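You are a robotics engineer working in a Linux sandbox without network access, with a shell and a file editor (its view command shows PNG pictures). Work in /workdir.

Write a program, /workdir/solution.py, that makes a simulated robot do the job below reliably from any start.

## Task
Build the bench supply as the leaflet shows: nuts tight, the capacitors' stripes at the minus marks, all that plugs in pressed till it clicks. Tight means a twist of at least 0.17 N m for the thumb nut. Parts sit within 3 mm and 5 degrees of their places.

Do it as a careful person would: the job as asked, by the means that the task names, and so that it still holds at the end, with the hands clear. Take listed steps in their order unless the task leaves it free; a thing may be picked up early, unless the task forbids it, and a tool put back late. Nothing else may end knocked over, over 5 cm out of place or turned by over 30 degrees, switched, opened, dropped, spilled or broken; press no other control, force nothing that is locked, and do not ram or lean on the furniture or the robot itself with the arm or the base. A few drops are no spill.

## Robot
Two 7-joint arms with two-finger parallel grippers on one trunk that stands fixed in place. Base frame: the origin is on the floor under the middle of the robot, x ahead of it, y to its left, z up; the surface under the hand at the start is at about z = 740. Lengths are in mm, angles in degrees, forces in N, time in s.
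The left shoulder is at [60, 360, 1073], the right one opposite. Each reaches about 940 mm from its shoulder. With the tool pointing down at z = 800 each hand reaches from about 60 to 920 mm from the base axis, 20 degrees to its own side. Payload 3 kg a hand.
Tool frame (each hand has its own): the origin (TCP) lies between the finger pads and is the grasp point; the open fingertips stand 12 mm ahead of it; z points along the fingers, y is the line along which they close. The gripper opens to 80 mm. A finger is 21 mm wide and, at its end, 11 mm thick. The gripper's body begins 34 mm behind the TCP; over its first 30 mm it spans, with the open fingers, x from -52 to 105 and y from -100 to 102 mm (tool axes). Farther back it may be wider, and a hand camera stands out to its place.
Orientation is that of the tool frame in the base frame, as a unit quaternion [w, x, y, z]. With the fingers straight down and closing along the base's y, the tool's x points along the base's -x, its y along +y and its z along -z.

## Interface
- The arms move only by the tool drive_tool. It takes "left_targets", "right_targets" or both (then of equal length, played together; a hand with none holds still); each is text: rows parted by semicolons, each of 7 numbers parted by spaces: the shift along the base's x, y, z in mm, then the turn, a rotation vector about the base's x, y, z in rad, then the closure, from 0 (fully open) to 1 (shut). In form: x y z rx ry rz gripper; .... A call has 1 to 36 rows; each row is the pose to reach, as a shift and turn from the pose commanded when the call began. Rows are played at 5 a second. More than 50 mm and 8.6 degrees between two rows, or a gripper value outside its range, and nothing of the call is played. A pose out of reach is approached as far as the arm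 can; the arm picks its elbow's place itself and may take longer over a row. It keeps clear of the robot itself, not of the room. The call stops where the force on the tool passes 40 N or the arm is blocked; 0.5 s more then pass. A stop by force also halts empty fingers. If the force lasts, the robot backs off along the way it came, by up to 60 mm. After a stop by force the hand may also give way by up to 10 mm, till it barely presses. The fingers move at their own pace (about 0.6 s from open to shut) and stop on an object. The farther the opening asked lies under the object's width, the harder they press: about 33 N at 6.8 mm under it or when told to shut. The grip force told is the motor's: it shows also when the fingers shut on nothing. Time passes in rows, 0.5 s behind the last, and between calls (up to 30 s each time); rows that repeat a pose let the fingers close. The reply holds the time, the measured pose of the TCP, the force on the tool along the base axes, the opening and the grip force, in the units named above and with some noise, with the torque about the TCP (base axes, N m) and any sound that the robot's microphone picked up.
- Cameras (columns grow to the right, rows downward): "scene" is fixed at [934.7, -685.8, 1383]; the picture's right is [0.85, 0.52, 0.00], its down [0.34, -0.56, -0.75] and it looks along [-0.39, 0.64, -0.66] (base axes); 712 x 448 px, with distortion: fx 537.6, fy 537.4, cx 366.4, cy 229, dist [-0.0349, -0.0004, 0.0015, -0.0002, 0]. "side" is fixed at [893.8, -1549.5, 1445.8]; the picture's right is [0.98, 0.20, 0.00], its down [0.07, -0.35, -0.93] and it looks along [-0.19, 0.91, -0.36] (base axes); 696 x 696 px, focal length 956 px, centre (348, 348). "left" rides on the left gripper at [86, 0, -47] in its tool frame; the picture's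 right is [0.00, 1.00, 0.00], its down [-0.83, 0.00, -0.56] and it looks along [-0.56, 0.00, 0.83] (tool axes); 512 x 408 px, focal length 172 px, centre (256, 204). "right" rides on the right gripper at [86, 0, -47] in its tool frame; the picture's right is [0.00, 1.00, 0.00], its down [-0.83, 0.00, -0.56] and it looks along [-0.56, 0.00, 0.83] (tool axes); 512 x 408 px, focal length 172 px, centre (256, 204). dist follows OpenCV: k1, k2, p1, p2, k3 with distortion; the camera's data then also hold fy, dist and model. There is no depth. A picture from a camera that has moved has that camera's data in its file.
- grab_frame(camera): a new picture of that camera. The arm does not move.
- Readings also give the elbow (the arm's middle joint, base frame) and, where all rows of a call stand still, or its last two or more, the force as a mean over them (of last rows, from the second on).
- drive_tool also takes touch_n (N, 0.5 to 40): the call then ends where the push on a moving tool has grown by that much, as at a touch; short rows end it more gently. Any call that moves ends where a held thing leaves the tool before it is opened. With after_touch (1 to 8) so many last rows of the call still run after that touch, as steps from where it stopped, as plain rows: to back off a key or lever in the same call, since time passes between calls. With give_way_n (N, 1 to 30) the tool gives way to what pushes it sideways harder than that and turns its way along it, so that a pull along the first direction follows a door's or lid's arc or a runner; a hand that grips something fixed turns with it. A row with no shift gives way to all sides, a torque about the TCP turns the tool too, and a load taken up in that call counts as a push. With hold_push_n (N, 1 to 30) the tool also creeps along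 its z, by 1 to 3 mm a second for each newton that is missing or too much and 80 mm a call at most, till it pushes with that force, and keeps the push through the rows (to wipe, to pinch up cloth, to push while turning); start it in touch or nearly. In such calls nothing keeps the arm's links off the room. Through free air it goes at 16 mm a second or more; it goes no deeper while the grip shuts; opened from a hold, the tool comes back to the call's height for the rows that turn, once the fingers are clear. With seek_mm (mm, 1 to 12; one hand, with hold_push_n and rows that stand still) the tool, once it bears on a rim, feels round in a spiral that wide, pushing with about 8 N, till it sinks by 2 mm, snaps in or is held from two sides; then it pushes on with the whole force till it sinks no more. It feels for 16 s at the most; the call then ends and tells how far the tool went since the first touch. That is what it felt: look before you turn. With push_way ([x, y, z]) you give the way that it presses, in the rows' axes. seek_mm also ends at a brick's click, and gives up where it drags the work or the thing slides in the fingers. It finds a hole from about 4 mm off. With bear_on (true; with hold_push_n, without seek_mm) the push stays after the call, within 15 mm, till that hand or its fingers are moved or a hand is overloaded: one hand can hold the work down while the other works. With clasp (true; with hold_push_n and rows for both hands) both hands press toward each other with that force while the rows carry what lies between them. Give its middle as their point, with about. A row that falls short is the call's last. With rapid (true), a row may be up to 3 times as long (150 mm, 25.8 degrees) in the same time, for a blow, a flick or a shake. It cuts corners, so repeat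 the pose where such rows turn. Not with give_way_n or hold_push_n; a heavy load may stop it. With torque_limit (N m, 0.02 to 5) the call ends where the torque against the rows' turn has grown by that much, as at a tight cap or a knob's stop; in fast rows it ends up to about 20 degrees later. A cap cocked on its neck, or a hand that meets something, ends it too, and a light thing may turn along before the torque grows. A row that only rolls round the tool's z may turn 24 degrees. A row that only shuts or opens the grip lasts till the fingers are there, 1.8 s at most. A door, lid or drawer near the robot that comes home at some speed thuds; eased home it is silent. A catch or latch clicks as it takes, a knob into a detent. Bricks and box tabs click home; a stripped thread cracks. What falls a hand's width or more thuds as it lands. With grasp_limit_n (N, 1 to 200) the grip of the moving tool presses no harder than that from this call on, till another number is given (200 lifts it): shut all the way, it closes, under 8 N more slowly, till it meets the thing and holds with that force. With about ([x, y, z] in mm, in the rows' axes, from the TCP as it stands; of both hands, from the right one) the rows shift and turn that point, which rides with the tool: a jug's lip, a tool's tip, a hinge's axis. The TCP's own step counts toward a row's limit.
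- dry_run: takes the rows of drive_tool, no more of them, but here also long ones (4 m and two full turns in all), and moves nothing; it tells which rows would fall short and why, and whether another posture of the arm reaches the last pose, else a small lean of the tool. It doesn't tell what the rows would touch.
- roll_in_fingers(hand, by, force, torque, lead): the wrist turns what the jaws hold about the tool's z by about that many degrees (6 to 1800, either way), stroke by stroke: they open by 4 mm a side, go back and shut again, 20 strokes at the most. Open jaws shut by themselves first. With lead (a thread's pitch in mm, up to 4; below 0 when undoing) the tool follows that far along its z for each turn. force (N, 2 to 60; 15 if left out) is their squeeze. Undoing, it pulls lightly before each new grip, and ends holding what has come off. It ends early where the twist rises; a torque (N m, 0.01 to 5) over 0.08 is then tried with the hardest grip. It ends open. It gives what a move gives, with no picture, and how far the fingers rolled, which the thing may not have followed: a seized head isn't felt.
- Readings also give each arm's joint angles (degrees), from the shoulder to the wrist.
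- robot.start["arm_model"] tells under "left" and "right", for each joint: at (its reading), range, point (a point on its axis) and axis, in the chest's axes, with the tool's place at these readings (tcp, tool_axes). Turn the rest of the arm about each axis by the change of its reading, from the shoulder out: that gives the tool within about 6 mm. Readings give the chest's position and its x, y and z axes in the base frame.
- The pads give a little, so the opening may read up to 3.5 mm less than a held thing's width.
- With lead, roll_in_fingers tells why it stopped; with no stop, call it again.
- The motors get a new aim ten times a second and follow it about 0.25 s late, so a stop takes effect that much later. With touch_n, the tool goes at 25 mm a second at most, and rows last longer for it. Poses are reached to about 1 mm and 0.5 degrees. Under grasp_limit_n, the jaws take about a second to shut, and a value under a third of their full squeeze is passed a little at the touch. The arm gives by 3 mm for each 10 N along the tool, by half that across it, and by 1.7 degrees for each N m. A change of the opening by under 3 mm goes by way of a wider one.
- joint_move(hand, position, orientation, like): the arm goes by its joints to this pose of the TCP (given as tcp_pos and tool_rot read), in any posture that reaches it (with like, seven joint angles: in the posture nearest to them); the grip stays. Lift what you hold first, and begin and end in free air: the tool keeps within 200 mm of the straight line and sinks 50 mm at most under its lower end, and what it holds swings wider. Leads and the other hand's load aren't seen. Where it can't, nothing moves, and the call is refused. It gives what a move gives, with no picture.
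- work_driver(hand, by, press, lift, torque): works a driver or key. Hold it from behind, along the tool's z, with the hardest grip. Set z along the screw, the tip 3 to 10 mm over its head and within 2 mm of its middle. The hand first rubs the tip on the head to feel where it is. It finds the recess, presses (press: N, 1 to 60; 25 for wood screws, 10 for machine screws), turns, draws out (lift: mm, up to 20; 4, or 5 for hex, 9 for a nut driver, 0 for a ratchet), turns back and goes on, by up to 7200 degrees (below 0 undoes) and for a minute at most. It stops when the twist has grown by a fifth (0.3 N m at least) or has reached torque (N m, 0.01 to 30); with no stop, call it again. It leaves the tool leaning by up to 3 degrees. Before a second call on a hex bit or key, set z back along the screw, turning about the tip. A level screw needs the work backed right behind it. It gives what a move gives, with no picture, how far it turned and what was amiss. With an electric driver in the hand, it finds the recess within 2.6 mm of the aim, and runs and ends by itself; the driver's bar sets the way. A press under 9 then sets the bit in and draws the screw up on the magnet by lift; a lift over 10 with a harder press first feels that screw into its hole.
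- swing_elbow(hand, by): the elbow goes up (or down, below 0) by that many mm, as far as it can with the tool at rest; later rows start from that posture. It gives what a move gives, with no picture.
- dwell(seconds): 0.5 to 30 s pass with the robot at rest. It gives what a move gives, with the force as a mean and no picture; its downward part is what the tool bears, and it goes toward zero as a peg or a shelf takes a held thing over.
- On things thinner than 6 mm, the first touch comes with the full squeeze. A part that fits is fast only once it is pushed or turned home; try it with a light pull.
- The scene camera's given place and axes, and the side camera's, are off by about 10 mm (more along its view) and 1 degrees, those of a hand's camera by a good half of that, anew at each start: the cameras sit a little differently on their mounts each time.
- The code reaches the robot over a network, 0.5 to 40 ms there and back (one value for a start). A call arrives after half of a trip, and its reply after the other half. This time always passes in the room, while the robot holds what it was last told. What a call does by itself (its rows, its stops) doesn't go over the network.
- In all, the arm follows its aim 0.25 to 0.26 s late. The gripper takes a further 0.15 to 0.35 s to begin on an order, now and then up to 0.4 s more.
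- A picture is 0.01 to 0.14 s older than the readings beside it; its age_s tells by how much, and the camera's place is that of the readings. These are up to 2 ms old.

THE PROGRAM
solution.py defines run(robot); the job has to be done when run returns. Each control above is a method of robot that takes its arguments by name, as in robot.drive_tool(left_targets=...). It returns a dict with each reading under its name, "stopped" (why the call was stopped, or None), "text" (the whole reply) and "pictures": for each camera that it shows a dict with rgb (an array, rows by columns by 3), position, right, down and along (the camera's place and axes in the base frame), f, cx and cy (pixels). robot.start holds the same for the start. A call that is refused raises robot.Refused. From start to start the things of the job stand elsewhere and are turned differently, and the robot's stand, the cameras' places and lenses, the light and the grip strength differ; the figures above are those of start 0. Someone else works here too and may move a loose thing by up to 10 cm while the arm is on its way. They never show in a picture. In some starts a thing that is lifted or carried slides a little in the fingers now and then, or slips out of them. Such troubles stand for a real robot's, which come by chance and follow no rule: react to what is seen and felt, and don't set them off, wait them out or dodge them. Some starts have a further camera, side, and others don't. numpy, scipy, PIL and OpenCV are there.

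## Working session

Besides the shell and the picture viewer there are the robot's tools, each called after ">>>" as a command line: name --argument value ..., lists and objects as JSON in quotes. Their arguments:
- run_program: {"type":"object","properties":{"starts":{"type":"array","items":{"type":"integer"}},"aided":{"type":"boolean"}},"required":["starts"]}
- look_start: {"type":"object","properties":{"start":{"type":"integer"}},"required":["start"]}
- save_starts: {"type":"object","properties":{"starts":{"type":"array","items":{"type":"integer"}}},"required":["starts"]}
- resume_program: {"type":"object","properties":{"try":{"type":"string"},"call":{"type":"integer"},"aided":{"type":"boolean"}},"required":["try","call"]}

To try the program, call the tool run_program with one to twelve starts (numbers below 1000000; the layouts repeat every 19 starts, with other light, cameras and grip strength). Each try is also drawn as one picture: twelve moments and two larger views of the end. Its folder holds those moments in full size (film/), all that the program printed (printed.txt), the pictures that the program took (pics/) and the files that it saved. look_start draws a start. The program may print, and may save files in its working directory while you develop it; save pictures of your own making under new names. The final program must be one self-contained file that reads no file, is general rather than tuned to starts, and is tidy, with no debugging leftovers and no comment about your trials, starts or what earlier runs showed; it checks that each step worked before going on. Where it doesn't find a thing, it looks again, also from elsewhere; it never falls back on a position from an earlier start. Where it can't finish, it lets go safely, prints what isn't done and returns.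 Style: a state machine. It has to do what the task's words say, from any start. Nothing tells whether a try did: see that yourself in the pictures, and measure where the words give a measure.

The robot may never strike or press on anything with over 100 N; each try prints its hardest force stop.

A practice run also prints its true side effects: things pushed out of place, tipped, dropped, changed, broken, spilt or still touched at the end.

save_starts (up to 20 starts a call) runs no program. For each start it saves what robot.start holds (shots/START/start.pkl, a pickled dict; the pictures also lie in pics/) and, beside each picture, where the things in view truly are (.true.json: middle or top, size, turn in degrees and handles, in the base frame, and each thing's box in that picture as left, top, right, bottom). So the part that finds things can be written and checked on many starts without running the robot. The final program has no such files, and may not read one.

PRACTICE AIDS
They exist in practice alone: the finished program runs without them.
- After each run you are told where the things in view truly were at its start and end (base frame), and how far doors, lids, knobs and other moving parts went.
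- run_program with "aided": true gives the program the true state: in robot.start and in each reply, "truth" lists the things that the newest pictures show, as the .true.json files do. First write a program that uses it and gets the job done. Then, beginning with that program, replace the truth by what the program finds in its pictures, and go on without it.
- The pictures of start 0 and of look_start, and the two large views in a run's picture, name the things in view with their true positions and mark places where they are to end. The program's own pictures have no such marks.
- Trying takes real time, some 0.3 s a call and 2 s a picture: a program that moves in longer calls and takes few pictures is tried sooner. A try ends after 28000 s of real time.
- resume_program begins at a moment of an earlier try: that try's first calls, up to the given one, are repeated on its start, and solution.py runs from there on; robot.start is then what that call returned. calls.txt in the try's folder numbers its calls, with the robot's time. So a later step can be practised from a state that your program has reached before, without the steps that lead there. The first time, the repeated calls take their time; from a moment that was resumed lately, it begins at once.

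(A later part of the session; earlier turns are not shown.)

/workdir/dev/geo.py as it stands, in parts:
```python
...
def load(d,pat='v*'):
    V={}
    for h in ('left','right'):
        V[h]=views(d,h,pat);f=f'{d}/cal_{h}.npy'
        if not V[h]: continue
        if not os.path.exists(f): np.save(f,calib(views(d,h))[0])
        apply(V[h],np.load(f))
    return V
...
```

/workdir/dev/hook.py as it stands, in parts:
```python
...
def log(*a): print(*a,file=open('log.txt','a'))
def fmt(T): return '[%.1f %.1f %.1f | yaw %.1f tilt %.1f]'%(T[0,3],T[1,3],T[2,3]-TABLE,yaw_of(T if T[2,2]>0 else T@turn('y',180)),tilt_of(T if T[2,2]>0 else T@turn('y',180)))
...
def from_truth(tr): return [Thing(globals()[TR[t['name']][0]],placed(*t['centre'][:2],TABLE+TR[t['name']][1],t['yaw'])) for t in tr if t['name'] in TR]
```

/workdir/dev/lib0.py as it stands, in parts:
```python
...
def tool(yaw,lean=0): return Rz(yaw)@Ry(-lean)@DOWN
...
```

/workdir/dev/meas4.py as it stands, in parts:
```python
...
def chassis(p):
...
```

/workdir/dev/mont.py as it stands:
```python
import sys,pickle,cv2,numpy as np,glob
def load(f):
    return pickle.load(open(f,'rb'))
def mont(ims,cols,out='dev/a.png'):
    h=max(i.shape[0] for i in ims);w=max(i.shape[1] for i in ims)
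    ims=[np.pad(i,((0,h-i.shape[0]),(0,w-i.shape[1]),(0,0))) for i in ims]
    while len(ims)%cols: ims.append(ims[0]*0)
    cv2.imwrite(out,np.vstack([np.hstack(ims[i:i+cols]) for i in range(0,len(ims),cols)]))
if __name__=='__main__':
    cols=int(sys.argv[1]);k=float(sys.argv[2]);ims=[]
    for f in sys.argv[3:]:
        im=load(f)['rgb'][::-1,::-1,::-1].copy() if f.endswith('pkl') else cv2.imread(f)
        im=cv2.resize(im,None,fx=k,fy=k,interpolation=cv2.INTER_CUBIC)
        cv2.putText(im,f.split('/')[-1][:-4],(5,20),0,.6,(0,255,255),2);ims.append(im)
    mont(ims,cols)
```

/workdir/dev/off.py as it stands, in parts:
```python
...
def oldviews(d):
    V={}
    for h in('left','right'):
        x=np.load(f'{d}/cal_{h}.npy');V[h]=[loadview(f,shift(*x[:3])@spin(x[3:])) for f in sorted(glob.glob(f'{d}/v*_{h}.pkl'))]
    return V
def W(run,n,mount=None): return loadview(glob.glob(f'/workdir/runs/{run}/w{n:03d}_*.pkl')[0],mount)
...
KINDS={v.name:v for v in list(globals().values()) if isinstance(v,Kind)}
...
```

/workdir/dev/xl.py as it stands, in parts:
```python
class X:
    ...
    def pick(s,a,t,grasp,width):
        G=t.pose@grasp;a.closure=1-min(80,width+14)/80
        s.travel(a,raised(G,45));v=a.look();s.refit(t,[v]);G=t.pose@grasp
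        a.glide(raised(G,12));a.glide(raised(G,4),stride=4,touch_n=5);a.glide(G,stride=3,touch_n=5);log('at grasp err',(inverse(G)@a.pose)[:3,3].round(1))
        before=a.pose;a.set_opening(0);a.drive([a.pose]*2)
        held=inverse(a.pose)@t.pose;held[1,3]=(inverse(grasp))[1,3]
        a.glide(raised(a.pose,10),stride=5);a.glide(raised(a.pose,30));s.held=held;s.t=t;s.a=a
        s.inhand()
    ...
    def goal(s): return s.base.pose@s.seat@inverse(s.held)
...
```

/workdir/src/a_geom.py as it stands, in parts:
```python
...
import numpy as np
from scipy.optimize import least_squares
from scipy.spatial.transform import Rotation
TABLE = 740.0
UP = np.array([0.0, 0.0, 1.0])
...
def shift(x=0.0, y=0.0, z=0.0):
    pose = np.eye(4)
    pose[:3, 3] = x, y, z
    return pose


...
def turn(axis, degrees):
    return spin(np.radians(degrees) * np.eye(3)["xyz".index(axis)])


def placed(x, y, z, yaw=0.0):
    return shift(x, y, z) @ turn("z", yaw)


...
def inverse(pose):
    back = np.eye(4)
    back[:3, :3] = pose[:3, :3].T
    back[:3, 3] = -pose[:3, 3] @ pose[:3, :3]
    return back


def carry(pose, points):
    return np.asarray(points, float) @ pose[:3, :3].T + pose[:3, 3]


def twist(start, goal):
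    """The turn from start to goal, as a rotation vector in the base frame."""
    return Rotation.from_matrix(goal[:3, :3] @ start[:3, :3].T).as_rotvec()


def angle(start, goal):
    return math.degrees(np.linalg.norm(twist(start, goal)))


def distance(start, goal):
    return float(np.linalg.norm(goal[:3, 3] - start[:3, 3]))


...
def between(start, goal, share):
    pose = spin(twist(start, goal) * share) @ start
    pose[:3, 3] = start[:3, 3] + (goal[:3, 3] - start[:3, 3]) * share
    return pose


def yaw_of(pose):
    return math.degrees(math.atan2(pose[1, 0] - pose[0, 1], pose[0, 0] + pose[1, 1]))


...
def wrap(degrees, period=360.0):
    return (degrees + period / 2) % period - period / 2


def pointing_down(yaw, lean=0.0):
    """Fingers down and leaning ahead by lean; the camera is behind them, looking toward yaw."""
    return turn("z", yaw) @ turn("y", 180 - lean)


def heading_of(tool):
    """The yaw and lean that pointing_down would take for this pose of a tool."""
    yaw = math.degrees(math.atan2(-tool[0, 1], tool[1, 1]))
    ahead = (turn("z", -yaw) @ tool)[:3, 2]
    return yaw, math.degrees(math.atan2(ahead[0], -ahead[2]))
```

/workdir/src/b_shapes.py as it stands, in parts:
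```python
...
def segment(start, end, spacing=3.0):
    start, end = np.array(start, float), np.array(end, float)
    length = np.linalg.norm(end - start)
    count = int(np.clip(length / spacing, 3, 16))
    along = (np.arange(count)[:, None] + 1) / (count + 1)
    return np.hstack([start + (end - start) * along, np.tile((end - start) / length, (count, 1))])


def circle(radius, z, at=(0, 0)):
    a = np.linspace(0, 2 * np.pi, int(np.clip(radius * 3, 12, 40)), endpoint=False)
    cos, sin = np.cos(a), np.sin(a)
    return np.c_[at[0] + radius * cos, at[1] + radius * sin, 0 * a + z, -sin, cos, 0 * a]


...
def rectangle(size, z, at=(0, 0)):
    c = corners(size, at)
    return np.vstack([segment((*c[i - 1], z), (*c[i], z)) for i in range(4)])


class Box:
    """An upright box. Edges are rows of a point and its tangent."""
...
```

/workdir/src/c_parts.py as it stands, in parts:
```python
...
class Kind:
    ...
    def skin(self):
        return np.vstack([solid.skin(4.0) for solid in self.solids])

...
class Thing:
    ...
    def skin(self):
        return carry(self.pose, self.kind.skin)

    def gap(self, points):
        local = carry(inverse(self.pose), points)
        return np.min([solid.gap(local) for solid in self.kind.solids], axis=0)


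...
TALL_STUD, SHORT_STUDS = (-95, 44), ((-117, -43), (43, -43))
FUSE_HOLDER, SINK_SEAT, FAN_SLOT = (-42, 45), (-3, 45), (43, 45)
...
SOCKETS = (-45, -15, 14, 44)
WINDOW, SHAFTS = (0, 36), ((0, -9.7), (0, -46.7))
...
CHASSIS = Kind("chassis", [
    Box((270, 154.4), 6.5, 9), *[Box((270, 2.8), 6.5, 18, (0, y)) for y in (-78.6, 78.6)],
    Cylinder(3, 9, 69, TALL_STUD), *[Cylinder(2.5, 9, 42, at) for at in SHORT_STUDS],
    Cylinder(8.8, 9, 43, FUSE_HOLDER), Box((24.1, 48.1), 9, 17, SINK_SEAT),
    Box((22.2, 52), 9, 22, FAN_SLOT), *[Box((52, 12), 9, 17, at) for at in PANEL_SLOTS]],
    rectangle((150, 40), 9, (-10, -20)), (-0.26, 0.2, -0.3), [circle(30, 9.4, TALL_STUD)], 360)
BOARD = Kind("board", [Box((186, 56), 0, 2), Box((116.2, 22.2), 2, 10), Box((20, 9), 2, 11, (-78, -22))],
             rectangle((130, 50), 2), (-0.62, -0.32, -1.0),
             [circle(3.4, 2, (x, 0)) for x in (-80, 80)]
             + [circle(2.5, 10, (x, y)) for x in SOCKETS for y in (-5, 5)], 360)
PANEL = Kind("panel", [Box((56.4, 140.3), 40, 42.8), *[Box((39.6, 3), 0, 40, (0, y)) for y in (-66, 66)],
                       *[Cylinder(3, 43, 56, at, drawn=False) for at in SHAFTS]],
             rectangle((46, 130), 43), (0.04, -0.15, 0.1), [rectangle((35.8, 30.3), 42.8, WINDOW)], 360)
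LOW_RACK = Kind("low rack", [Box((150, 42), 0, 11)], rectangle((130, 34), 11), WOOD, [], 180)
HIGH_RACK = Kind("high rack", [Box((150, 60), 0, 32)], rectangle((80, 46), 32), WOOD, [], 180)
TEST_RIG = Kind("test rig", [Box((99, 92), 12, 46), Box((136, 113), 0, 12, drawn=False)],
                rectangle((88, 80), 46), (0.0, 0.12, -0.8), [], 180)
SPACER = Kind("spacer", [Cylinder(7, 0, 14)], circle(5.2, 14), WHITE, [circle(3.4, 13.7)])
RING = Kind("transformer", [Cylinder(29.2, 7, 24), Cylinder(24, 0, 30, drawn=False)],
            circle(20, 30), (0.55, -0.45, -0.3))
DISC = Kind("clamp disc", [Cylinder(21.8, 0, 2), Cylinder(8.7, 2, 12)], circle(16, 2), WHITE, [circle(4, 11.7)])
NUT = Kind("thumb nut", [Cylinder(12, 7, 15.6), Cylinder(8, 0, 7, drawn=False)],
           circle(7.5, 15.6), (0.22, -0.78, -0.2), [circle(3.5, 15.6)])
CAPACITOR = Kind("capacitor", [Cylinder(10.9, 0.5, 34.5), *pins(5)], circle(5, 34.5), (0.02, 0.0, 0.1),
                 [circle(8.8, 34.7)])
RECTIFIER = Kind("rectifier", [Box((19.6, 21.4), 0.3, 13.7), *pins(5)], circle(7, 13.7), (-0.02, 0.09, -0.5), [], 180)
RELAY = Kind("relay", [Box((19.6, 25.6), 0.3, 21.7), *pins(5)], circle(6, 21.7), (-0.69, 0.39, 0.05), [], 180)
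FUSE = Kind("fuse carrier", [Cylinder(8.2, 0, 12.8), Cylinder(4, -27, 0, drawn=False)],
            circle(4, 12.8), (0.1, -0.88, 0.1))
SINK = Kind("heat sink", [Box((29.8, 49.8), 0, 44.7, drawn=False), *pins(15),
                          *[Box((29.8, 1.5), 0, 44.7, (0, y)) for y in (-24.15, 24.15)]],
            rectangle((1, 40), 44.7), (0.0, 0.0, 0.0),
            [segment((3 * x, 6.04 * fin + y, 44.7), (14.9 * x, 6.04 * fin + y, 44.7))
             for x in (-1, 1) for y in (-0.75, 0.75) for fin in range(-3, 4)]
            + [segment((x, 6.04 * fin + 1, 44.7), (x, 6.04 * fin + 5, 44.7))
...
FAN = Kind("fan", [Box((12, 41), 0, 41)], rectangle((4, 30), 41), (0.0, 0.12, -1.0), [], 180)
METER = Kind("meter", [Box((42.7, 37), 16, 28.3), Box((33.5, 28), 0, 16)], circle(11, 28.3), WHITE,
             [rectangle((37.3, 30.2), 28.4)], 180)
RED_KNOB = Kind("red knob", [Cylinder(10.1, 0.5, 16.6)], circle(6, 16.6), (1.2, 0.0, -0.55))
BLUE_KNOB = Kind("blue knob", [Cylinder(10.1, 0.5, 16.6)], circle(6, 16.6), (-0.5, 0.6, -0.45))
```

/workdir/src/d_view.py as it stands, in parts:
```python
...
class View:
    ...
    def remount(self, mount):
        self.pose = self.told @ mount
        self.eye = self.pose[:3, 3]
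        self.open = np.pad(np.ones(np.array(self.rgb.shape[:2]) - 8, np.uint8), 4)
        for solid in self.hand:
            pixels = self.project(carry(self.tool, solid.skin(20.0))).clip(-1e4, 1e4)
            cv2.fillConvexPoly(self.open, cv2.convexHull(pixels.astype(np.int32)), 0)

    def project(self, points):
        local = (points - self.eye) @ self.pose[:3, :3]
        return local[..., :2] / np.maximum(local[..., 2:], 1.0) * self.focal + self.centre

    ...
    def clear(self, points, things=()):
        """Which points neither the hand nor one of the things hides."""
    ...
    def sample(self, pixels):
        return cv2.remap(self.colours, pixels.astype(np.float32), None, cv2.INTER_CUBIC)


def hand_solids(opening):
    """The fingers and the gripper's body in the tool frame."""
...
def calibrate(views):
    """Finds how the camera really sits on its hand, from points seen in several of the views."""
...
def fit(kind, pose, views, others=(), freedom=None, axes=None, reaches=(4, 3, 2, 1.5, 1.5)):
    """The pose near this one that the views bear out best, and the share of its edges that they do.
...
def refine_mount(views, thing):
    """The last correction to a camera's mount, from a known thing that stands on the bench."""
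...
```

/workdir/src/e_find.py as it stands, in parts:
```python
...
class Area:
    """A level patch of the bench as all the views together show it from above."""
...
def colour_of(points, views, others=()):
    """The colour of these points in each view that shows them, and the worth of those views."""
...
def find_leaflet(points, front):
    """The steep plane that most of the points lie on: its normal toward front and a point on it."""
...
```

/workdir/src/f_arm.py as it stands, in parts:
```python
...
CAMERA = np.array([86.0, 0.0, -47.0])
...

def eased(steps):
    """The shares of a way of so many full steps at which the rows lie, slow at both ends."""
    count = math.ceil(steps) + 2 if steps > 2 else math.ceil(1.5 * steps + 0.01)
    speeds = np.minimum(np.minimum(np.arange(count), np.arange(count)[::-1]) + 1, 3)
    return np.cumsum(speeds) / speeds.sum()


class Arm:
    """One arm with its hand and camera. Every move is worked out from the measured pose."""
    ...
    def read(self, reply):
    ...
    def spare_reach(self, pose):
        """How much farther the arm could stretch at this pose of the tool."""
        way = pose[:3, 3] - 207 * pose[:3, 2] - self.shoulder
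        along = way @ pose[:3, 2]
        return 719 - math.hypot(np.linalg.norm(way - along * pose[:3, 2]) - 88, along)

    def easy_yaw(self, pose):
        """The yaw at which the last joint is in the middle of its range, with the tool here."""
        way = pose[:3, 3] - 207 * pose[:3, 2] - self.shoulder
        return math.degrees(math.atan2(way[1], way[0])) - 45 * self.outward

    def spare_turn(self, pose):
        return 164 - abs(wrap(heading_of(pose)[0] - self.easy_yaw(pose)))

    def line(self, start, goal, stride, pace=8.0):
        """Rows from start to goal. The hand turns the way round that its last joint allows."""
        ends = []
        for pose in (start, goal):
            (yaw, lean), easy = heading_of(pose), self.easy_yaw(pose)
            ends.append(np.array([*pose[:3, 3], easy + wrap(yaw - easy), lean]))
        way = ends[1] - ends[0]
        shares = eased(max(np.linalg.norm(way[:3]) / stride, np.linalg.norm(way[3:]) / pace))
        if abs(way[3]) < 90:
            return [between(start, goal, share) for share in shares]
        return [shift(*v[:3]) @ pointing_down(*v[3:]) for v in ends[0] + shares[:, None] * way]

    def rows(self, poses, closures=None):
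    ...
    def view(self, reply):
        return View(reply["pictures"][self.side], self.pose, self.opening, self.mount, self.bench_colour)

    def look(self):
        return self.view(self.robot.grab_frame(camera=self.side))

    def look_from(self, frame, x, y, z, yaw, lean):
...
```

View /workdir/dev/a.png

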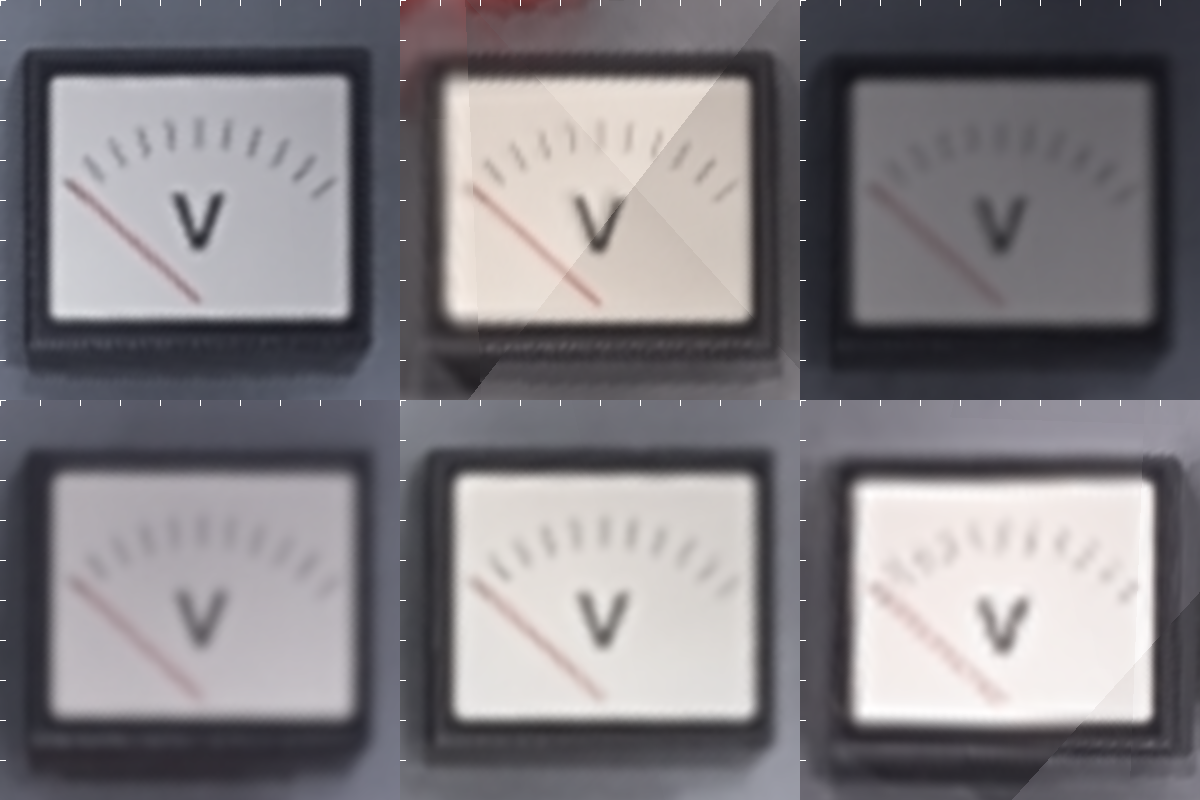

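```bash
cd /workdir; cat >> src/e_find.py <<'E'
def stripe_yaw(thing, views, others):
    """The yaw of a capacitor, counted so that its pale stripe faces -y."""
    bearings, redness = np.arange(0, 360, 10), []
    for bearing in bearings:
        line = carry(placed(*thing.pose[:3, 3], bearing), segment((12, 0, 8), (12, 0, 30))[:, :3])
        way = turn("z", bearing)[:3, 0]
        facing = [view for view in views if (view.eye - line[0]) @ way > 0.3 * np.linalg.norm(view.eye - line[0])]
        colours, weights = colour_of(line - 1.1 * way, facing, others)
        redness.append((colours[:, 0] - 0.3 * colours[:, 2]) @ weights / weights.sum() if len(weights) else np.nan)
    pale = np.nan_to_num(np.nanmedian(redness) - np.array(redness)).clip(0) ** 2
    return math.degrees(np.angle(pale @ np.exp(1j * np.radians(bearings)))) + 90


def dial_yaw(thing, views, others):
    """The yaw of the meter, counted so that its letter, which is below the middle, stands upright."""
    below, above = (colour_of(carry(thing.pose, circle(1.2, 28.3, (0, y))[:, :3]), views, others) for y in (-4, 4))
    brightness = [colours[:, 2] @ weights / (weights.sum() + 1e-12) for colours, weights in (below, above)]
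    return yaw_of(thing.pose) + 180 * (brightness[0] > brightness[1])


E
cat > src/g_bench.py <<'E'
# ---------------------------------------------------------------- the bench

# What there is to find: the kind, how many, and how high above the bench they stand.
STOCK = ((BOARD, 1, 12), (PANEL, 1, 0), (RING, 1, 0), (DISC, 1, 0), (SINK, 1, 32), (RELAY, 1, 32),
         (FUSE, 1, 32), (CAPACITOR, 2, 11), (RECTIFIER, 1, 11), (METER, 1, 0), (NUT, 3, 0), (SPACER, 2, 0),
         (FAN, 1, 0), (RED_KNOB, 1, 0), (BLUE_KNOB, 1, 0), (HIGH_RACK, 1, 0), (LOW_RACK, 1, 0), (TEST_RIG, 1, 0))
FURNITURE = (HIGH_RACK, LOW_RACK, TEST_RIG)
SURE, LIKELY = 0.5, 0.38

# The rest of the hand in the tool frame: its middle, the camera and the wrist.
HAND_BULK = (Box((30, 60), -40, -29.5), Box((73, 50), -90, -34, (68.5, 0)), Box((110, 110), -260, -100))
HAND_CORNERS = np.vstack([solid.skin(500.0) for solid in (*HAND_BULK, *hand_solids(0)[:2])])


class Bench:
    """What is known of the things on the bench."""

    def __init__(self, chassis):
        self.chassis, self.things, self.leaflet = chassis, [chassis], None

    def all(self, kind):
        return [thing for thing in self.things if thing.kind is kind]

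    def others(self, thing):
        return [other for other in self.things if other is not thing]

    def missing(self):
        return [kind for kind, count, _ in STOCK if kind not in FURNITURE and len(self.all(kind)) < count]

    def take_stock(self, views, least):
        """Searches the views for all that is not yet known."""
        areas = [Area(views, self.chassis.pose @ shift(60, 50), (470, 230), step) for step in (1.3, 2.6)]
        for kind, count, rest in STOCK:
            if len(self.all(kind)) == count:
                continue
            for pose, sureness in search(kind, rest, areas[kind.radius > 50], self.things):
                enough = sureness > (0.25 if kind in FURNITURE else least)
                if enough and len(self.all(kind)) < count and all(distance(pose, t.pose) > 12 for t in self.all(kind)):
                    self.things.append(Thing(kind, pose))
                    self.orient(self.things[-1], views)
        self.square_up()

    def orient(self, thing, views):
        """Settles the turn that the outline leaves open."""
        along = yaw_of(self.chassis.pose)
        if thing.kind is CAPACITOR:
            yaw = stripe_yaw(thing, views, self.others(thing))
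        elif thing.kind is METER:
            yaw = dial_yaw(thing, views, self.others(thing))
        else:
            yaw = along + wrap(yaw_of(thing.pose) - along, thing.kind.period or 1e-6)
        thing.pose = placed(*thing.pose[:3, 3], yaw)

    def square_up(self):
        """Parts whose pins stand in a rack lie along that rack."""
        for rack in self.all(HIGH_RACK) + self.all(LOW_RACK):
            for thing in self.others(rack):
                off = wrap(yaw_of(thing.pose) - yaw_of(rack.pose), 180)
                if rack.gap(thing.pose[None, :3, 3])[0] < 2 and abs(off) < (45 if thing.kind is CAPACITOR else 6):
                    thing.pose = thing.pose @ turn("z", -off)

    def obstacles(self, without):
        return np.vstack([thing.skin() for thing in self.others(without)])

    def room(self, tool, opening, obstacles, most=20.0):
        """How far the hand stays from the obstacles, the bench and the leaflet at this pose."""
        solids = [*hand_solids(opening), *HAND_BULK]
        corners = carry(tool, HAND_CORNERS)
        gaps = [most, corners[:, 2].min() - TABLE - 4]
        if self.leaflet:
            tips = carry(tool, [(x, y, 12) for x in (-10.5, 10.5) for y in (-opening / 2 - 11, opening / 2 + 11)])
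            gaps.append(((np.vstack([corners, tips]) - self.leaflet[1]) @ self.leaflet[0]).min())
        lowest = min(corners[:, 2].min() - most, tool[2, 3] - tip_depth(heading_of(tool)[1]) - 1)
        points = carry(inverse(tool), obstacles[obstacles[:, 2] > lowest])
        for solid in solids:
            near = points[(np.abs(points - solid.middle) < solid.half + most).all(1)]
            gaps.append(solid.gap(near).min(initial=most))
        return float(min(gaps))


E
cat > src/h_plan.py <<'E'
# ---------------------------------------------------------------- the leaflet's steps, and how to take hold

@dataclass
class Grip:
    """Where the fingers take a part: how low their tips reach, its width there, and the hand's yaws."""
    tip: float
    width: float
    yaws: tuple = tuple(range(0, 360, 15))
    at: tuple = (0, 0)
    leans: tuple = (0, -10, 10, -20, 20, -30, -38, -45)


ACROSS, ALONG = (0, 180), (90, -90)
GRIPS = {
    SPACER: [Grip(3, 14)],
    RING: [Grip(19, 58.4, leans=(0,))],
    DISC: [Grip(5, 17.4)],
    BOARD: [Grip(3.5, 20, ALONG, (-78, -25), (0, 10, -10))],
    NUT: [Grip(9, 24)],
    CAPACITOR: [Grip(15, 21.8)],
    RELAY: [Grip(5, 25.6, ACROSS)],
    RECTIFIER: [Grip(3, 21.4, ACROSS)],
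    SINK: [Grip(24, 49.8, ACROSS)],
    FUSE: [Grip(2.5, 16.4)],
    FAN: [Grip(24, 12, ALONG), Grip(24, 41, ACROSS)],
    PANEL: [Grip(34, 19, ACROSS, (0, 60.6))],
    METER: [Grip(18.5, 42.7, ALONG), Grip(18.5, 37, ACROSS)],
    RED_KNOB: [Grip(3, 20.2)],
    BLUE_KNOB: [Grip(3, 20.2)],
}


@dataclass(eq=False)
class Step:
    """A part's seat on its base, how far above the seat it begins to enter, and what holds it there."""
    number: int
    kind: Kind
    base: Kind
    seat: np.ndarray
    entry: float
    fixing: str
    thing: Thing = None
    tries: int = 0


def leaflet_steps():
    return [
        *[Step(2, SPACER, CHASSIS, shift(*at, 9), 33, "stack") for at in SHORT_STUDS],
        Step(2, RING, CHASSIS, shift(*TALL_STUD, 10), 59, "stack"),
        Step(3, BOARD, CHASSIS, shift(-37, -43, 23), 19, "stack"),
        Step(3, DISC, CHASSIS, shift(*TALL_STUD, 40), 29, "stack"),
        *[Step(4, NUT, CHASSIS, shift(*at, 25), 17, "screw") for at in SHORT_STUDS],
        Step(4, NUT, CHASSIS, shift(*TALL_STUD, 52), 17, "screw"),
        *[Step(5, CAPACITOR, BOARD, shift(x, 0, 10), 7, "plug") for x in SOCKETS[1:3]],
        Step(6, RELAY, BOARD, shift(SOCKETS[3], 0, 10), 7, "plug"),
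        Step(6, RECTIFIER, BOARD, shift(SOCKETS[0], 0, 10), 7, "plug"),
        Step(7, FUSE, CHASSIS, shift(*FUSE_HOLDER, 43), 27, "plug"),
        Step(7, SINK, CHASSIS, shift(*SINK_SEAT, 17), 7, "plug"),
        Step(7, FAN, CHASSIS, shift(*FAN_SLOT, 9), 13, "plug"),
        Step(8, PANEL, CHASSIS, shift(101, 0, 9), 8, "plug"),
        Step(9, METER, PANEL, shift(*WINDOW, 27), 16, "plug"),
        Step(10, RED_KNOB, PANEL, shift(*SHAFTS[0], 46), 10, "plug"),
        Step(10, BLUE_KNOB, PANEL, shift(*SHAFTS[1], 46), 10, "plug"),
    ]


@dataclass
class Plan:
    """One way to carry a part: the tool's pose on the part, and the turn that the part gets at its goal."""
    score: float
    arm: Arm
    thing: Thing
    grasp: np.ndarray
    width: float
    openings: tuple
    goal: np.ndarray


def rate(bench, arm, tool, width, obstacles):
    """From 0 to 1, how comfortable this pose of the hand is, and the opening to have there."""
    ease = min(1.0, arm.spare_reach(tool) / 25, (arm.spare_turn(tool) + 10) / 25)
    best = (-1.0, width)
    for play in (6, 4, 2.5) if ease > 0.1 else ():
        room = bench.room(tool, width + 2 * play, obstacles, 10.0)
        best = max(best, (min(ease, (room - 1) / 7) - 0.04 * (6 - play), width + 2 * play))
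        if room > 8:
            break
    return best


def plans(bench, arms, thing, goal, any_turn):
    """All the ways to carry the thing to the goal, the best first."""
    found, obstacles = [], bench.obstacles(thing)
    for arm, grip in itertools.product(arms, GRIPS[thing.kind]):
        for lean in grip.leans:
            cost = 0.006 * abs(lean)
            if found and max(plan.score for plan in found) > 1 - cost:
                continue

            def grasp(yaw):
                return shift(*grip.at, grip.tip + tip_depth(lean)) @ pointing_down(yaw, lean)

            def rated(pose, yaws):
                return [(yaw, *rate(bench, arm, pose @ grasp(yaw), grip.width, obstacles)) for yaw in yaws]

            picks = [pick for pick in rated(thing.pose, grip.yaws) if pick[1] > 0]
            ends = rated(goal, range(0, 360, 15) if any_turn and picks else [pick[0] for pick in picks])
            for (yaw, first, opening), (end, last, release) in itertools.product(picks, ends):
                if last > 0 and (any_turn or yaw == end):
                    final = goal @ turn("z", end - yaw)
                    effort = sum(len(arm.line(*ends, 40.0)) for ends in itertools.pairwise(
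                        (arm.pose, thing.pose @ grasp(yaw), final @ grasp(yaw))))
                    score = min(first, last) + 0.1 * (first + last - 2) - cost - 0.002 * effort
                    found.append(Plan(score, arm, thing, grasp(yaw), grip.width, (opening, release), final))
    return sorted(found, key=lambda plan: -plan.score)


E
python3 --version; python3 - <<'E'
p='/workdir/src/f_arm.py'
s=open(p).read()
s=s.replace('''def eased(steps)''','''def tip_depth(lean):
    """How far the lowest corner of the fingertips is under the TCP."""
    return 12 * math.cos(math.radians(lean)) + 10.5 * abs(math.sin(math.radians(lean)))


def eased(steps)''')
s=s.replace('''    def line(self, start, goal, stride, pace=8.0):
        """Rows from start to goal. The hand turns the way round that its last joint allows."""
        ends = []
        for pose in (start, goal):
            (yaw, lean), easy = heading_of(pose), self.easy_yaw(pose)
            ends.append(np.array([*pose[:3, 3], easy + wrap(yaw - easy), lean]))
        way = ends[1] - ends[0]
        shares = eased(max(np.linalg.norm(way[:3]) / stride, np.linalg.norm(way[3:]) / pace))
        if abs(way[3]) < 90:
            return [between(start, goal, share) for share in shares]
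        return [shift(*v[:3]) @ pointing_down(*v[3:]) for v in ends[0] + shares[:, None] * way]
''','''    def stance(self, pose):
        """A pose as x, y, z, yaw and lean, the yaw counted the way round that the last joint allows."""
        (yaw, lean), easy = heading_of(pose), self.easy_yaw(pose)
        return np.array([*pose[:3, 3], easy + wrap(yaw - easy), lean])

    def line(self, start, goal, stride):
        """The rows from start to goal."""
        first, way = self.stance(start), self.stance(goal) - self.stance(start)
        shares = eased(max(steps_for(way, stride), angle(start, goal) / 8))
        if abs(way[3]) < 90:
            return [between(start, goal, share) for share in shares]
        return [shift(*v[:3]) @ pointing_down(*v[3:]) for v in first + shares[:, None] * way]
''')
s=s.replace('''def eased(steps)''','''def steps_for(way, stride):
    return max(np.linalg.norm(way[:3]) / stride, np.linalg.norm(way[3:]) / 8)


def eased(steps)''')
open(p,'w').write(s)
p='/workdir/src/h_plan.py'
s=open(p).read()
s=s.replace('''                    effort = sum(len(arm.line(*ends, 40.0)) for ends in itertools.pairwise(
                        (arm.pose, thing.pose @ grasp(yaw), final @ grasp(yaw))))
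''','''                    stances = [arm.stance(pose) for pose in (arm.pose, thing.pose @ grasp(yaw), final @ grasp(yaw))]
                    effort = sum(steps_for(way, 40) for way in np.diff(stances, axis=0))
''')
open(p,'w').write(s)
E
cat > dev/d2.py <<'E'
exec(open('/workdir/dev/off.py').read())
import time
run=sys.argv[1];s=int(run.split('start')[1])%19;t0=time.time()
TT=from_truth(json.load(open(f'shots/{s}/pics/000_scene.true.json'))['things'])
C=[t for t in TT if t.kind is CHASSIS][0]
if run<'008': VV=oldviews('runs/'+run);VV={h:VV[h][:10] for h in VV}
else: VV={h:[W(run,n,np.eye(4)) for n in r] for h,r in(('left',range(1,10)),('right',range(10,19)))}
pts=[];mounts={}
for h,V in VV.items():
    m,p=calibrate(V);pts.append(p)
    for v in V: v.remount(m)
    C.pose,q=fit(CHASSIS,C.pose,V,reaches=(8,6,4,3,2));d=refine_mount(V,C);mounts[h]=m@d
    for v in V: v.remount(m@d)
    b=fit(CHASSIS,C.pose,V);print(h,m[:3,3].round(1),d[:3,3].round(1),np.degrees(twist(np.eye(4),d)).round(2),fmt(b[0]),'%.2f'%b[1])
    c,w=colour_of(carry(C.pose,np.vstack([rectangle((300+k,190+k),0)[:,:3] for k in (0,20,40)])),V,[C]);b=np.median(c,axis=0)
    for v in V: v.bench_colour=b
V=VV['left']+VV['right'];C.pose,q=fit(CHASSIS,C.pose,V)
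bench=Bench(C);bench.leaflet=find_leaflet(np.vstack(pts),C.pose[:3,3]);t1=time.time()
_s=search;SC=[]
def search(k,*a):
    r=_s(k,*a);n=[c for kk,c,_ in STOCK if kk is k][0];o=[]
    for p,q in r:
        if all(distance(p,x[0])>12 or angle(p,x[0])>90 and k.period==360 for x in o): o.append((p,q))
    SC.append('%s %s|%.2f'%(k.name[:6],' '.join('%.2f'%q for p,q in o[:n]),(o[n:]+[(0,0)])[0][1]));return r
bench.take_stock(V,SURE)
print(run,'missing',[k.name for k in bench.missing()],'%.0f+%.0fs'%(t1-t0,time.time()-t1),'; '.join(SC))
print(' maxerr %.1f'%max(min(np.hypot(*(t.pose-o.pose)[:2,3]) for o in bench.all(t.kind)) for t in TT),[(t.kind.name[:5],round(yaw_of(t.pose),1)) for t in bench.things if t.kind in(CAPACITOR,METER,FAN,SINK,RELAY,RECTIFIER,PANEL,TEST_RIG)],bench.leaflet[0].round(2),[fmt(t.pose) for t in bench.all(TEST_RIG)])
pickle.dump(dict(things=[(t.kind.name,t.pose) for t in bench.things],leaflet=bench.leaflet,mounts=mounts,colours={h:VV[h][0].bench_colour for h in VV}),open('dev/b_%s.pkl'%run,'wb'))
E
export OMP_NUM_THREADS=1; f(){ for r in "$@"; do python3 dev/d2.py $r 2>&1; done; }; (f 014_start0 014_start2 005_start10 > /tmp/1.txt &  f 014_start5 014_start8 005_start4 > /tmp/2.txt; wait); cat /tmp/1.txt /tmp/2.txt
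```

```text
Python 3.13.15
left [-0.9 -0.9  0.3] [-0.   0.5  0.4] [ 0.09 -0.02  0.02] [610.3 -45.9 0.0 | yaw -39.6 tilt 0.0] 0.86
right [-5.8  2.7  7.5] [ 0.4 -0.4  0. ] [-0.27 -0.26  0.07] [610.1 -44.3 0.0 | yaw -39.7 tilt 0.0] 0.84
014_start0 missing [] 8+67s board 0.71|0.60; panel 0.67|0.55; transf 0.69|0.26; clamp  0.83|0.44; heat s 0.66|0.52; relay 0.52|0.26; fuse c 0.58|0.31; capaci 0.65 0.52|0.42; rectif 0.71|0.42; meter 0.65|0.40; thumb  0.78 0.70 0.66|0.44; spacer 0.85 0.72|0.43; fan 0.71|0.29; red kn 0.92|0.22; blue k 0.64|0.00; high r 0.52|0.27; low ra 0.66|0.14; test r 0.65|0.47
 maxerr 1.4 [('panel', 42.9), ('heat ', -45.1), ('relay', -45.1), ('capac', 135.0), ('capac', 70.3), ('recti', -45.0), ('meter', -49.7), ('fan', -33.5), ('test ', -45.0)] [-0.63 -0.63  0.46] ['[1015.5 -272.5 0.0 | yaw -45.0 tilt 0.0]']
left [ -1.5   3.4 -12.3] [-0.2  0.3 -0.1] [ 0.01 -0.02  0.04] [590.4 -91.9 0.0 | yaw -43.1 tilt 0.0] 0.84
right [-0.8  4.6 -6. ] [-0.2  0.2 -0.2] [ 0.01 -0.01  0.05] [589.4 -91.8 0.0 | yaw -43.2 tilt 0.0] 0.75
014_start2 missing [] 10+65s board 0.85|0.74; panel 0.72|0.60; transf 0.68|0.21; clamp  0.85|0.25; heat s 0.59|0.27; relay 0.53|0.16; fuse c 0.71|0.31; capaci 0.68 0.64|0.46; rectif 0.64|0.37; meter 0.70|0.42; thumb  0.87 0.84 0.84|0.26; spacer 0.84 0.84|0.42; fan 0.62|0.25; red kn 0.77|0.20; blue k 0.86|0.05; high r 0.54|0.32; low ra 0.54|0.00; test r 0.57|0.44
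 maxerr 1.2 [('panel', 48.3), ('heat ', -44.9), ('relay', -44.9), ('capac', -44.1), ('capac', -44.1), ('recti', -44.1), ('meter', -16.5), ('fan', -54.3), ('test ', -44.8)] [-0.62 -0.6   0.51] ['[1015.4 -273.7 0.0 | yaw -44.8 tilt 0.0]']
left [-2.2 -1.4 -5.3] [ 0.   0.7 -0.9] [ 0.02 -0.03 -0.02] [603.7 -75.9 0.0 | yaw -37.5 tilt 0.0] 0.85
right [-2.9 -0.9  6.2] [-0.5  0.1  1. ] [0.16 0.17 0.01] [603.5 -75.8 0.0 | yaw -37.5 tilt 0.0] 0.71
005_start10 missing [] 10+54s board 0.82|0.72; panel 0.80|0.65; transf 0.72|0.20; clamp  0.83|0.28; heat s 0.63|0.31; relay 0.59|0.23; fuse c 0.75|0.25; capaci 0.71 0.70|0.36; rectif 0.71|0.33; meter 0.76|0.40; thumb  0.83 0.74 0.58|0.34; spacer 0.86 0.83|0.42; fan 0.69|0.22; red kn 0.75|0.11; blue k 0.88|0.12; high r 0.53|0.15; low ra 0.61|0.00; test r 0.53|0.18
 maxerr 1.0 [('panel', 41.3), ('heat ', -45.3), ('relay', -45.3), ('capac', -44.8), ('capac', -44.8), ('recti', -44.8), ('meter', -42.8), ('fan', -37.7), ('test ', -44.7)] [-0.62 -0.6   0.5 ] ['[1016.0 -274.6 0.0 | yaw -44.7 tilt 0.0]']
left [-2.7  1.3 -0.1] [-0.5  0.6 -1.6] [-0.08  0.02 -0.04] [612.4 -65.6 0.0 | yaw -56.0 tilt 0.0] 0.86
right [-4.4 -0.1  2. ] [ 0.1  0.3 -0.1] [ 0.01 -0.07  0.01] [612.4 -65.8 0.0 | yaw -55.9 tilt 0.0] 0.80
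014_start5 missing [] 9+66s board 0.81|0.70; panel 0.77|0.68; transf 0.80|0.27; clamp  0.80|0.35; heat s 0.62|0.34; relay 0.67|0.09; fuse c 0.74|0.29; capaci 0.76 0.74|0.38; rectif 0.69|0.41; meter 0.71|0.43; thumb  0.74 0.68 0.63|0.21; spacer 0.86 0.82|0.38; fan 0.76|0.24; red kn 0.79|0.15; blue k 0.80|0.00; high r 0.55|0.30; low ra 0.66|0.00; test r 0.67|0.28
 maxerr 0.9 [('panel', 44.4), ('heat ', -45.3), ('relay', -45.3), ('capac', -45.0), ('capac', -45.0), ('recti', -45.0), ('meter', -35.2), ('fan', -22.9), ('test ', -44.8)] [-0.62 -0.62  0.48] ['[1015.6 -273.7 0.0 | yaw -44.8 tilt 0.0]']
left [ 6.4 -0.8 -5. ] [-0.9 -1.   0.7] [-0.1   0.09  0.07] [590.4 -61.1 0.0 | yaw -50.1 tilt 0.0] 0.80
right [-1.2  5.1 -3. ] [-0.1  0.3  0.1] [0.03 0.01 0.09] [591.8 -60.7 0.0 | yaw -50.0 tilt 0.0] 0.83
014_start8 missing [] 10+65s board 0.79|0.66; panel 0.74|0.63; transf 0.63|0.21; clamp  0.73|0.33; heat s 0.62|0.46; relay 0.69|0.16; fuse c 0.58|0.30; capaci 0.62 0.61|0.45; rectif 0.66|0.41; meter 0.70|0.46; thumb  0.71 0.68 0.67|0.34; spacer 0.84 0.80|0.43; fan 0.64|0.23; red kn 0.70|0.18; blue k 0.68|0.00; high r 0.50|0.30; low ra 0.54|0.00; test r 0.47|0.42
 maxerr 1.1 [('panel', 41.1), ('heat ', -44.7), ('relay', -44.7), ('capac', -43.6), ('capac', -43.6), ('recti', -43.6), ('meter', -47.5), ('fan', -28.9), ('test ', -135.1)] [-0.6  -0.63  0.49] ['[1010.0 -273.0 0.0 | yaw -135.1 tilt 0.0]']
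left [ 0.8 -3.2  8.7] [-0.2  0.6 -0.7] [-0.02 -0.03  0.07] [605.6 -75.4 0.0 | yaw -54.9 tilt 0.0] 0.88
right [ -0.5   1.  -18. ] [-0.3 -0.7  0.5] [-0.03  0.03 -0.02] [605.5 -76.1 0.0 | yaw -54.9 tilt 0.0] 0.83
005_start4 missing [] 9+54s board 0.81|0.70; panel 0.79|0.65; transf 0.73|0.21; clamp  0.84|0.35; heat s 0.72|0.32; relay 0.67|0.08; fuse c 0.76|0.29; capaci 0.82 0.78|0.45; rectif 0.82|0.42; meter 0.83|0.36; thumb  0.79 0.74 0.66|0.35; spacer 0.87 0.85|0.40; fan 0.72|0.25; red kn 0.84|0.14; blue k 0.88|0.00; high r 0.63|0.24; low ra 0.64|0.00; test r 0.63|0.45
 maxerr 1.7 [('panel', 47.5), ('heat ', -44.9), ('relay', -44.9), ('capac', -45.1), ('capac', -45.1), ('recti', -45.1), ('meter', -37.3), ('fan', -41.3), ('test ', -44.8)] [-0.62 -0.61  0.49] ['[1015.9 -274.1 0.0 | yaw -44.8 tilt 0.0]']
```

```bash
cd /workdir; cat > /tmp/a.py <<'E'
exec(open('/workdir/dev/off.py').read())
for run in('014_start0','014_start8'):
    print(run,[np.linalg.norm((inverse(W(run,n).tool)@W(run,n).told)[:3,3]-CAMERA).round(1).item() for n in range(1,19)])
print([np.linalg.norm((inverse(W('008_start1',n).tool)@W('008_start1',n).told)[:3,3]-CAMERA).round(1).item() for n in range(1,21)])
run='014_start0'
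S=pickle.load(open('dev/b_%s.pkl'%run,'rb'));T=[Thing(KINDS[n],p) for n,p in S['things']]
V=[W(run,n,S['mounts']['right']) for n in range(10,19)]
ims=[]
for t in [t for t in T if t.kind is CAPACITOR]:
    print(fmt(t.pose))
    a=np.radians(np.arange(0,360,1.)-45);z=np.linspace(34,0,60)
    P=t.pose[:3,3]+np.dstack([np.tile(10.9*np.cos(a),(60,1)),np.tile(10.9*np.sin(a),(60,1)),np.tile(z[:,None],(1,360))])
    N=np.c_[np.cos(a),np.sin(a),0*a];col=[]
    for v in V:
        d=v.eye-t.pose[:3,3]-[0,0,20];c=N@d/np.linalg.norm(d)
        im=v.sample(v.project(P)).clip(0,255)*(c>.15)[None,:,None];im[-2:,c>.3]=(0,255,0);col.append(im[...,::-1].astype(np.uint8))
    ims.append(np.vstack(col))
ims.append(cv2.resize(V[3].rgb[::-1,::-1,::-1][130:310,190:370],None,fx=3,fy=3,interpolation=cv2.INTER_CUBIC))
mont(ims,3)
E
python3 /tmp/a.py
```

```text
014_start0 [0.6, 0.6, 0.6, 1.0, 1.0, 0.7, 0.9, 1.1, 0.6, 0.1, 0.3, 0.5, 0.6, 0.6, 1.0, 0.7, 0.5, 0.4]
014_start8 [0.8, 0.6, 0.6, 0.6, 0.7, 0.8, 0.4, 0.7, 1.0, 0.5, 0.4, 0.4, 0.6, 0.5, 0.4, 0.4, 0.3, 0.3]
[0.7, 0.4, 0.6, 0.7, 0.5, 0.4, 0.6, 0.7, 0.6, 1.0, 0.7, 0.2, 0.7, 0.6, 0.7, 0.7, 0.5, 0.6, 0.5, 0.5]
[770.3 -324.2 11.0 | yaw 135.0 tilt 0.0]
[732.4 -286.3 11.0 | yaw 70.3 tilt 0.0]
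```

View /workdir/dev/a.png

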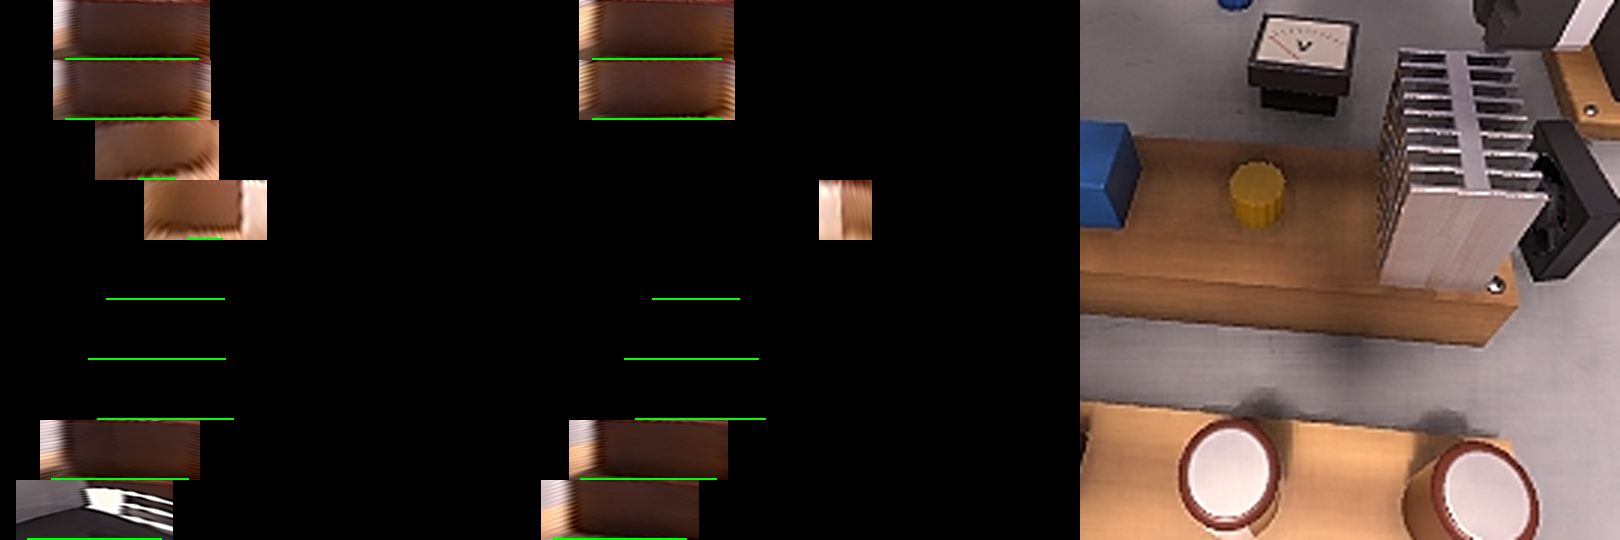

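```bash
cd /workdir; python3 - <<'E'
p='/workdir/src/e_find.py'
s=open(p).read()
i=s.index('def stripe_yaw');j=s.index('def dial_yaw')
s=s[:i]+'''def stripe_yaw(thing, views, others):
    """The yaw of a capacitor, counted so that its pale stripe faces -y."""
    bearings = np.radians(np.arange(0, 360, 6))
    ways = np.c_[np.cos(bearings), np.sin(bearings), 0 * bearings]
    side = thing.pose[:3, 3] + 10.9 * ways + np.arange(12, 30, 4)[:, None, None] * UP
    total, weights = 0.0, 0.02
    for view in views:
        sight = view.eye - side[2]
        facing = ((sight * ways).sum(1) / np.linalg.norm(sight, axis=1) - 0.2).clip(0)
        weight = facing * view.clear(side.reshape(-1, 3), others).reshape(side.shape[:2]).all(0)
        if weight.any():
            colours = np.log(view.sample(view.project(side)).clip(0) + 4)
            pale = np.median(colours[..., 2] - 0.6 * colours[..., 0], axis=0)
            total = total + weight * (pale - np.percentile(pale[weight > 0], 30))
            weights = weights + weight
    return math.degrees(bearings[np.argmax(uniform_filter1d(total / weights, 7, mode="wrap"))]) + 90


'''+s[j:]
open(p,'w').write(s)
p='/workdir/src/a_geom.py'
s=open(p).read()
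s=s.replace("from scipy.optimize","from scipy.ndimage import uniform_filter1d\nfrom scipy.optimize")
open(p,'w').write(s)
p='/workdir/src/f_arm.py'
s=open(p).read()
s=s.replace('''        return self.view(self.robot.grab_frame(camera=self.side))
''','''        reply = self.robot.grab_frame(camera=self.side)
        self.read(reply)
        return self.view(reply)
''')
open(p,'w').write(s)
p='/workdir/src/g_bench.py'
s=open(p).read()
s=s.replace('''        for kind, count, rest in STOCK:
            if len(self.all''','''        known = len(self.things)
        for kind, count, rest in STOCK:
            if len(self.all''').replace('''                    self.orient(self.things[-1], views)
''','''        for thing in self.things[known:]:
            self.orient(thing, views)
''')
open(p,'w').write(s)
E
grep -m3 "" runs/014_start0/calls.txt; cat > /tmp/a.py <<'E'
exec(open('/workdir/dev/off.py').read())
print(np.array([(inverse(W('014_start0',n).tool)@W('014_start0',n).told)[:3,3] for n in range(1,19)]).round(1).T)
for f in sorted(glob.glob('dev/b_*.pkl')):
    run=f[6:-4];S=pickle.load(open(f,'rb'));T=[Thing(KINDS[n],p) for n,p in S['things']]
    V=[W(run,n,S['mounts']['right']) for n in range(10,19)] if run>'008' else oldviews('runs/'+run)['right'][:10]
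    print(run,[round(wrap(stripe_yaw(t,V,[o for o in T if o is not t]))) for t in T if t.kind is CAPACITOR])
E
python3 /tmp/a.py
cat > dev/d3.py <<'E'
exec(open('/workdir/dev/off.py').read())
import time
class R: start=pickle.load(open('shots/1/start.pkl','rb'))
for f in sys.argv[1:]:
    S=pickle.load(open(f,'rb'));T=[Thing(KINDS[n],p) for n,p in S['things']]
    b=Bench(T[0]);b.things=T;b.leaflet=S['leaflet'];arms=[Arm(R,h,[]) for h in('left','right')];done=[];o=[];t0=time.time()
    for t in b.all(CAPACITOR): t.pose=placed(*t.pose[:3,3],-45)
    for a in arms: a.pose=a.home
    for st in leaflet_steps():
        goal=b.all(st.base)[0].pose@st.seat;c=[t for t in b.all(st.kind) if t not in done]
        P=sorted([p for t in c for p in plans(b,arms,t,goal,st.kind.period==0 and st.kind is not CAPACITOR)],key=lambda p:-p.score)
        if P:
            p=P[0];t=p.thing;y,l=heading_of(t.pose@p.grasp);o.append('%s %s%.2f%s%s'%(st.kind.name[:4],p.arm.side[0],p.score,'/%d'%round(l) if abs(l)>1 else '','' if min(p.openings)-p.width>11 else '(%d,%d)'%tuple(np.array(p.openings)-p.width)));t.pose=p.goal;p.arm.pose=p.goal@p.grasp
        else: t=c[0];t.pose=goal;o.append('%s NONE'%st.kind.name[:4])
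        done.append(t)
    print(f[6:-4],'%.0fs'%(time.time()-t0),'; '.join(o))
E
python3 dev/d3.py dev/b_*.pkl
```

```text
1 8.1 s drive_tool
2 10.4 s drive_tool
3 10.4 s grab_frame
[[ 85.9  86.   85.9  85.8  85.3  86.1  85.7  85.2  85.5  85.9  86.   85.9
   85.6  85.5  85.3  85.4  85.8  85.8]
 [ -0.1  -0.1  -0.4  -0.4  -0.4  -0.5   0.   -0.2  -0.1  -0.1   0.1   0.1
    0.2   0.3   0.5  -0.1   0.   -0.4]
 [-46.4 -46.4 -46.5 -46.1 -46.4 -46.5 -46.2 -46.3 -46.7 -47.  -47.3 -47.5
  -47.4 -47.1 -47.6 -47.2 -47.4 -47.2]]
005_start10 [108, -54]
005_start4 [-54, -54]
014_start0 [114, 54]
014_start2 [-54, -48]
014_start5 [-48, -48]
014_start8 [-42, -54]
005_start10 82s spac l0.97; spac l0.97; tran l-0.05; boar l0.97; clam l0.99; thum l0.99; thum l0.98; thum l0.97; capa r0.96; capa r0.35/-30; rela r0.98; rect r0.98; fuse r0.91/10; heat r0.97; fan r0.70/-20; pane r0.95; mete r-0.09/-30(12,5); red  r0.62/-10(8,12); blue r0.67/-30
005_start4 75s spac l0.97; spac l0.97; tran l-0.05; boar l0.96; clam l0.99; thum l0.99; thum l0.98; thum l0.98; capa r0.96; capa r0.34/-30; rela r0.98; rect r0.98; fuse r0.91/10; heat r0.97; fan r0.92/10; pane r0.95; mete r0.55/-30(12,5); red  r0.92/-10; blue r0.80/-30
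014_start0 76s spac l0.97; spac l0.98; tran l-0.05; boar l0.97; clam l0.99; thum l0.99; thum l0.98; thum l0.97; capa r0.96; capa r0.34/-30; rela r0.98; rect r0.98; fuse r0.91/10; heat r0.97; fan r0.69/-20; pane r0.95; mete r0.35/-38(12,5); red  NONE; blue r0.51/-38
014_start2 140s spac l0.97; spac l0.76; tran l-0.05; boar l0.96; clam l0.99; thum l0.99; thum l0.97; thum l0.97; capa r0.96; capa r0.35/-30; rela r0.98; rect r0.98; fuse r0.91/10; heat r0.97; fan r-0.17/-20; pane r0.95; mete r0.60/-20(12,5); red  r0.90/-10; blue r0.37/-45
014_start5 69s spac l0.97; spac l0.96; tran l-0.05; boar l0.96; clam l0.99; thum l0.99; thum l0.98; thum l0.97; capa r0.96; capa r0.35/-30; rela r0.98; rect r0.98; fuse r0.91/10; heat r0.97; fan NONE; pane r0.95; mete r0.55/-30(12,5); red  r0.76/-30; blue r0.90/-10
014_start8 72s spac l0.97; spac l0.98; tran l-0.05; boar l0.96; clam l0.99; thum l0.99; thum l0.98; thum l0.97; capa r0.96; capa r0.34/-30; rela r0.98; rect r0.98; fuse r0.91/10; heat r0.97; fan NONE; pane r0.95; mete r0.75/10; red  r0.74/-30; blue r0.77/-30
```

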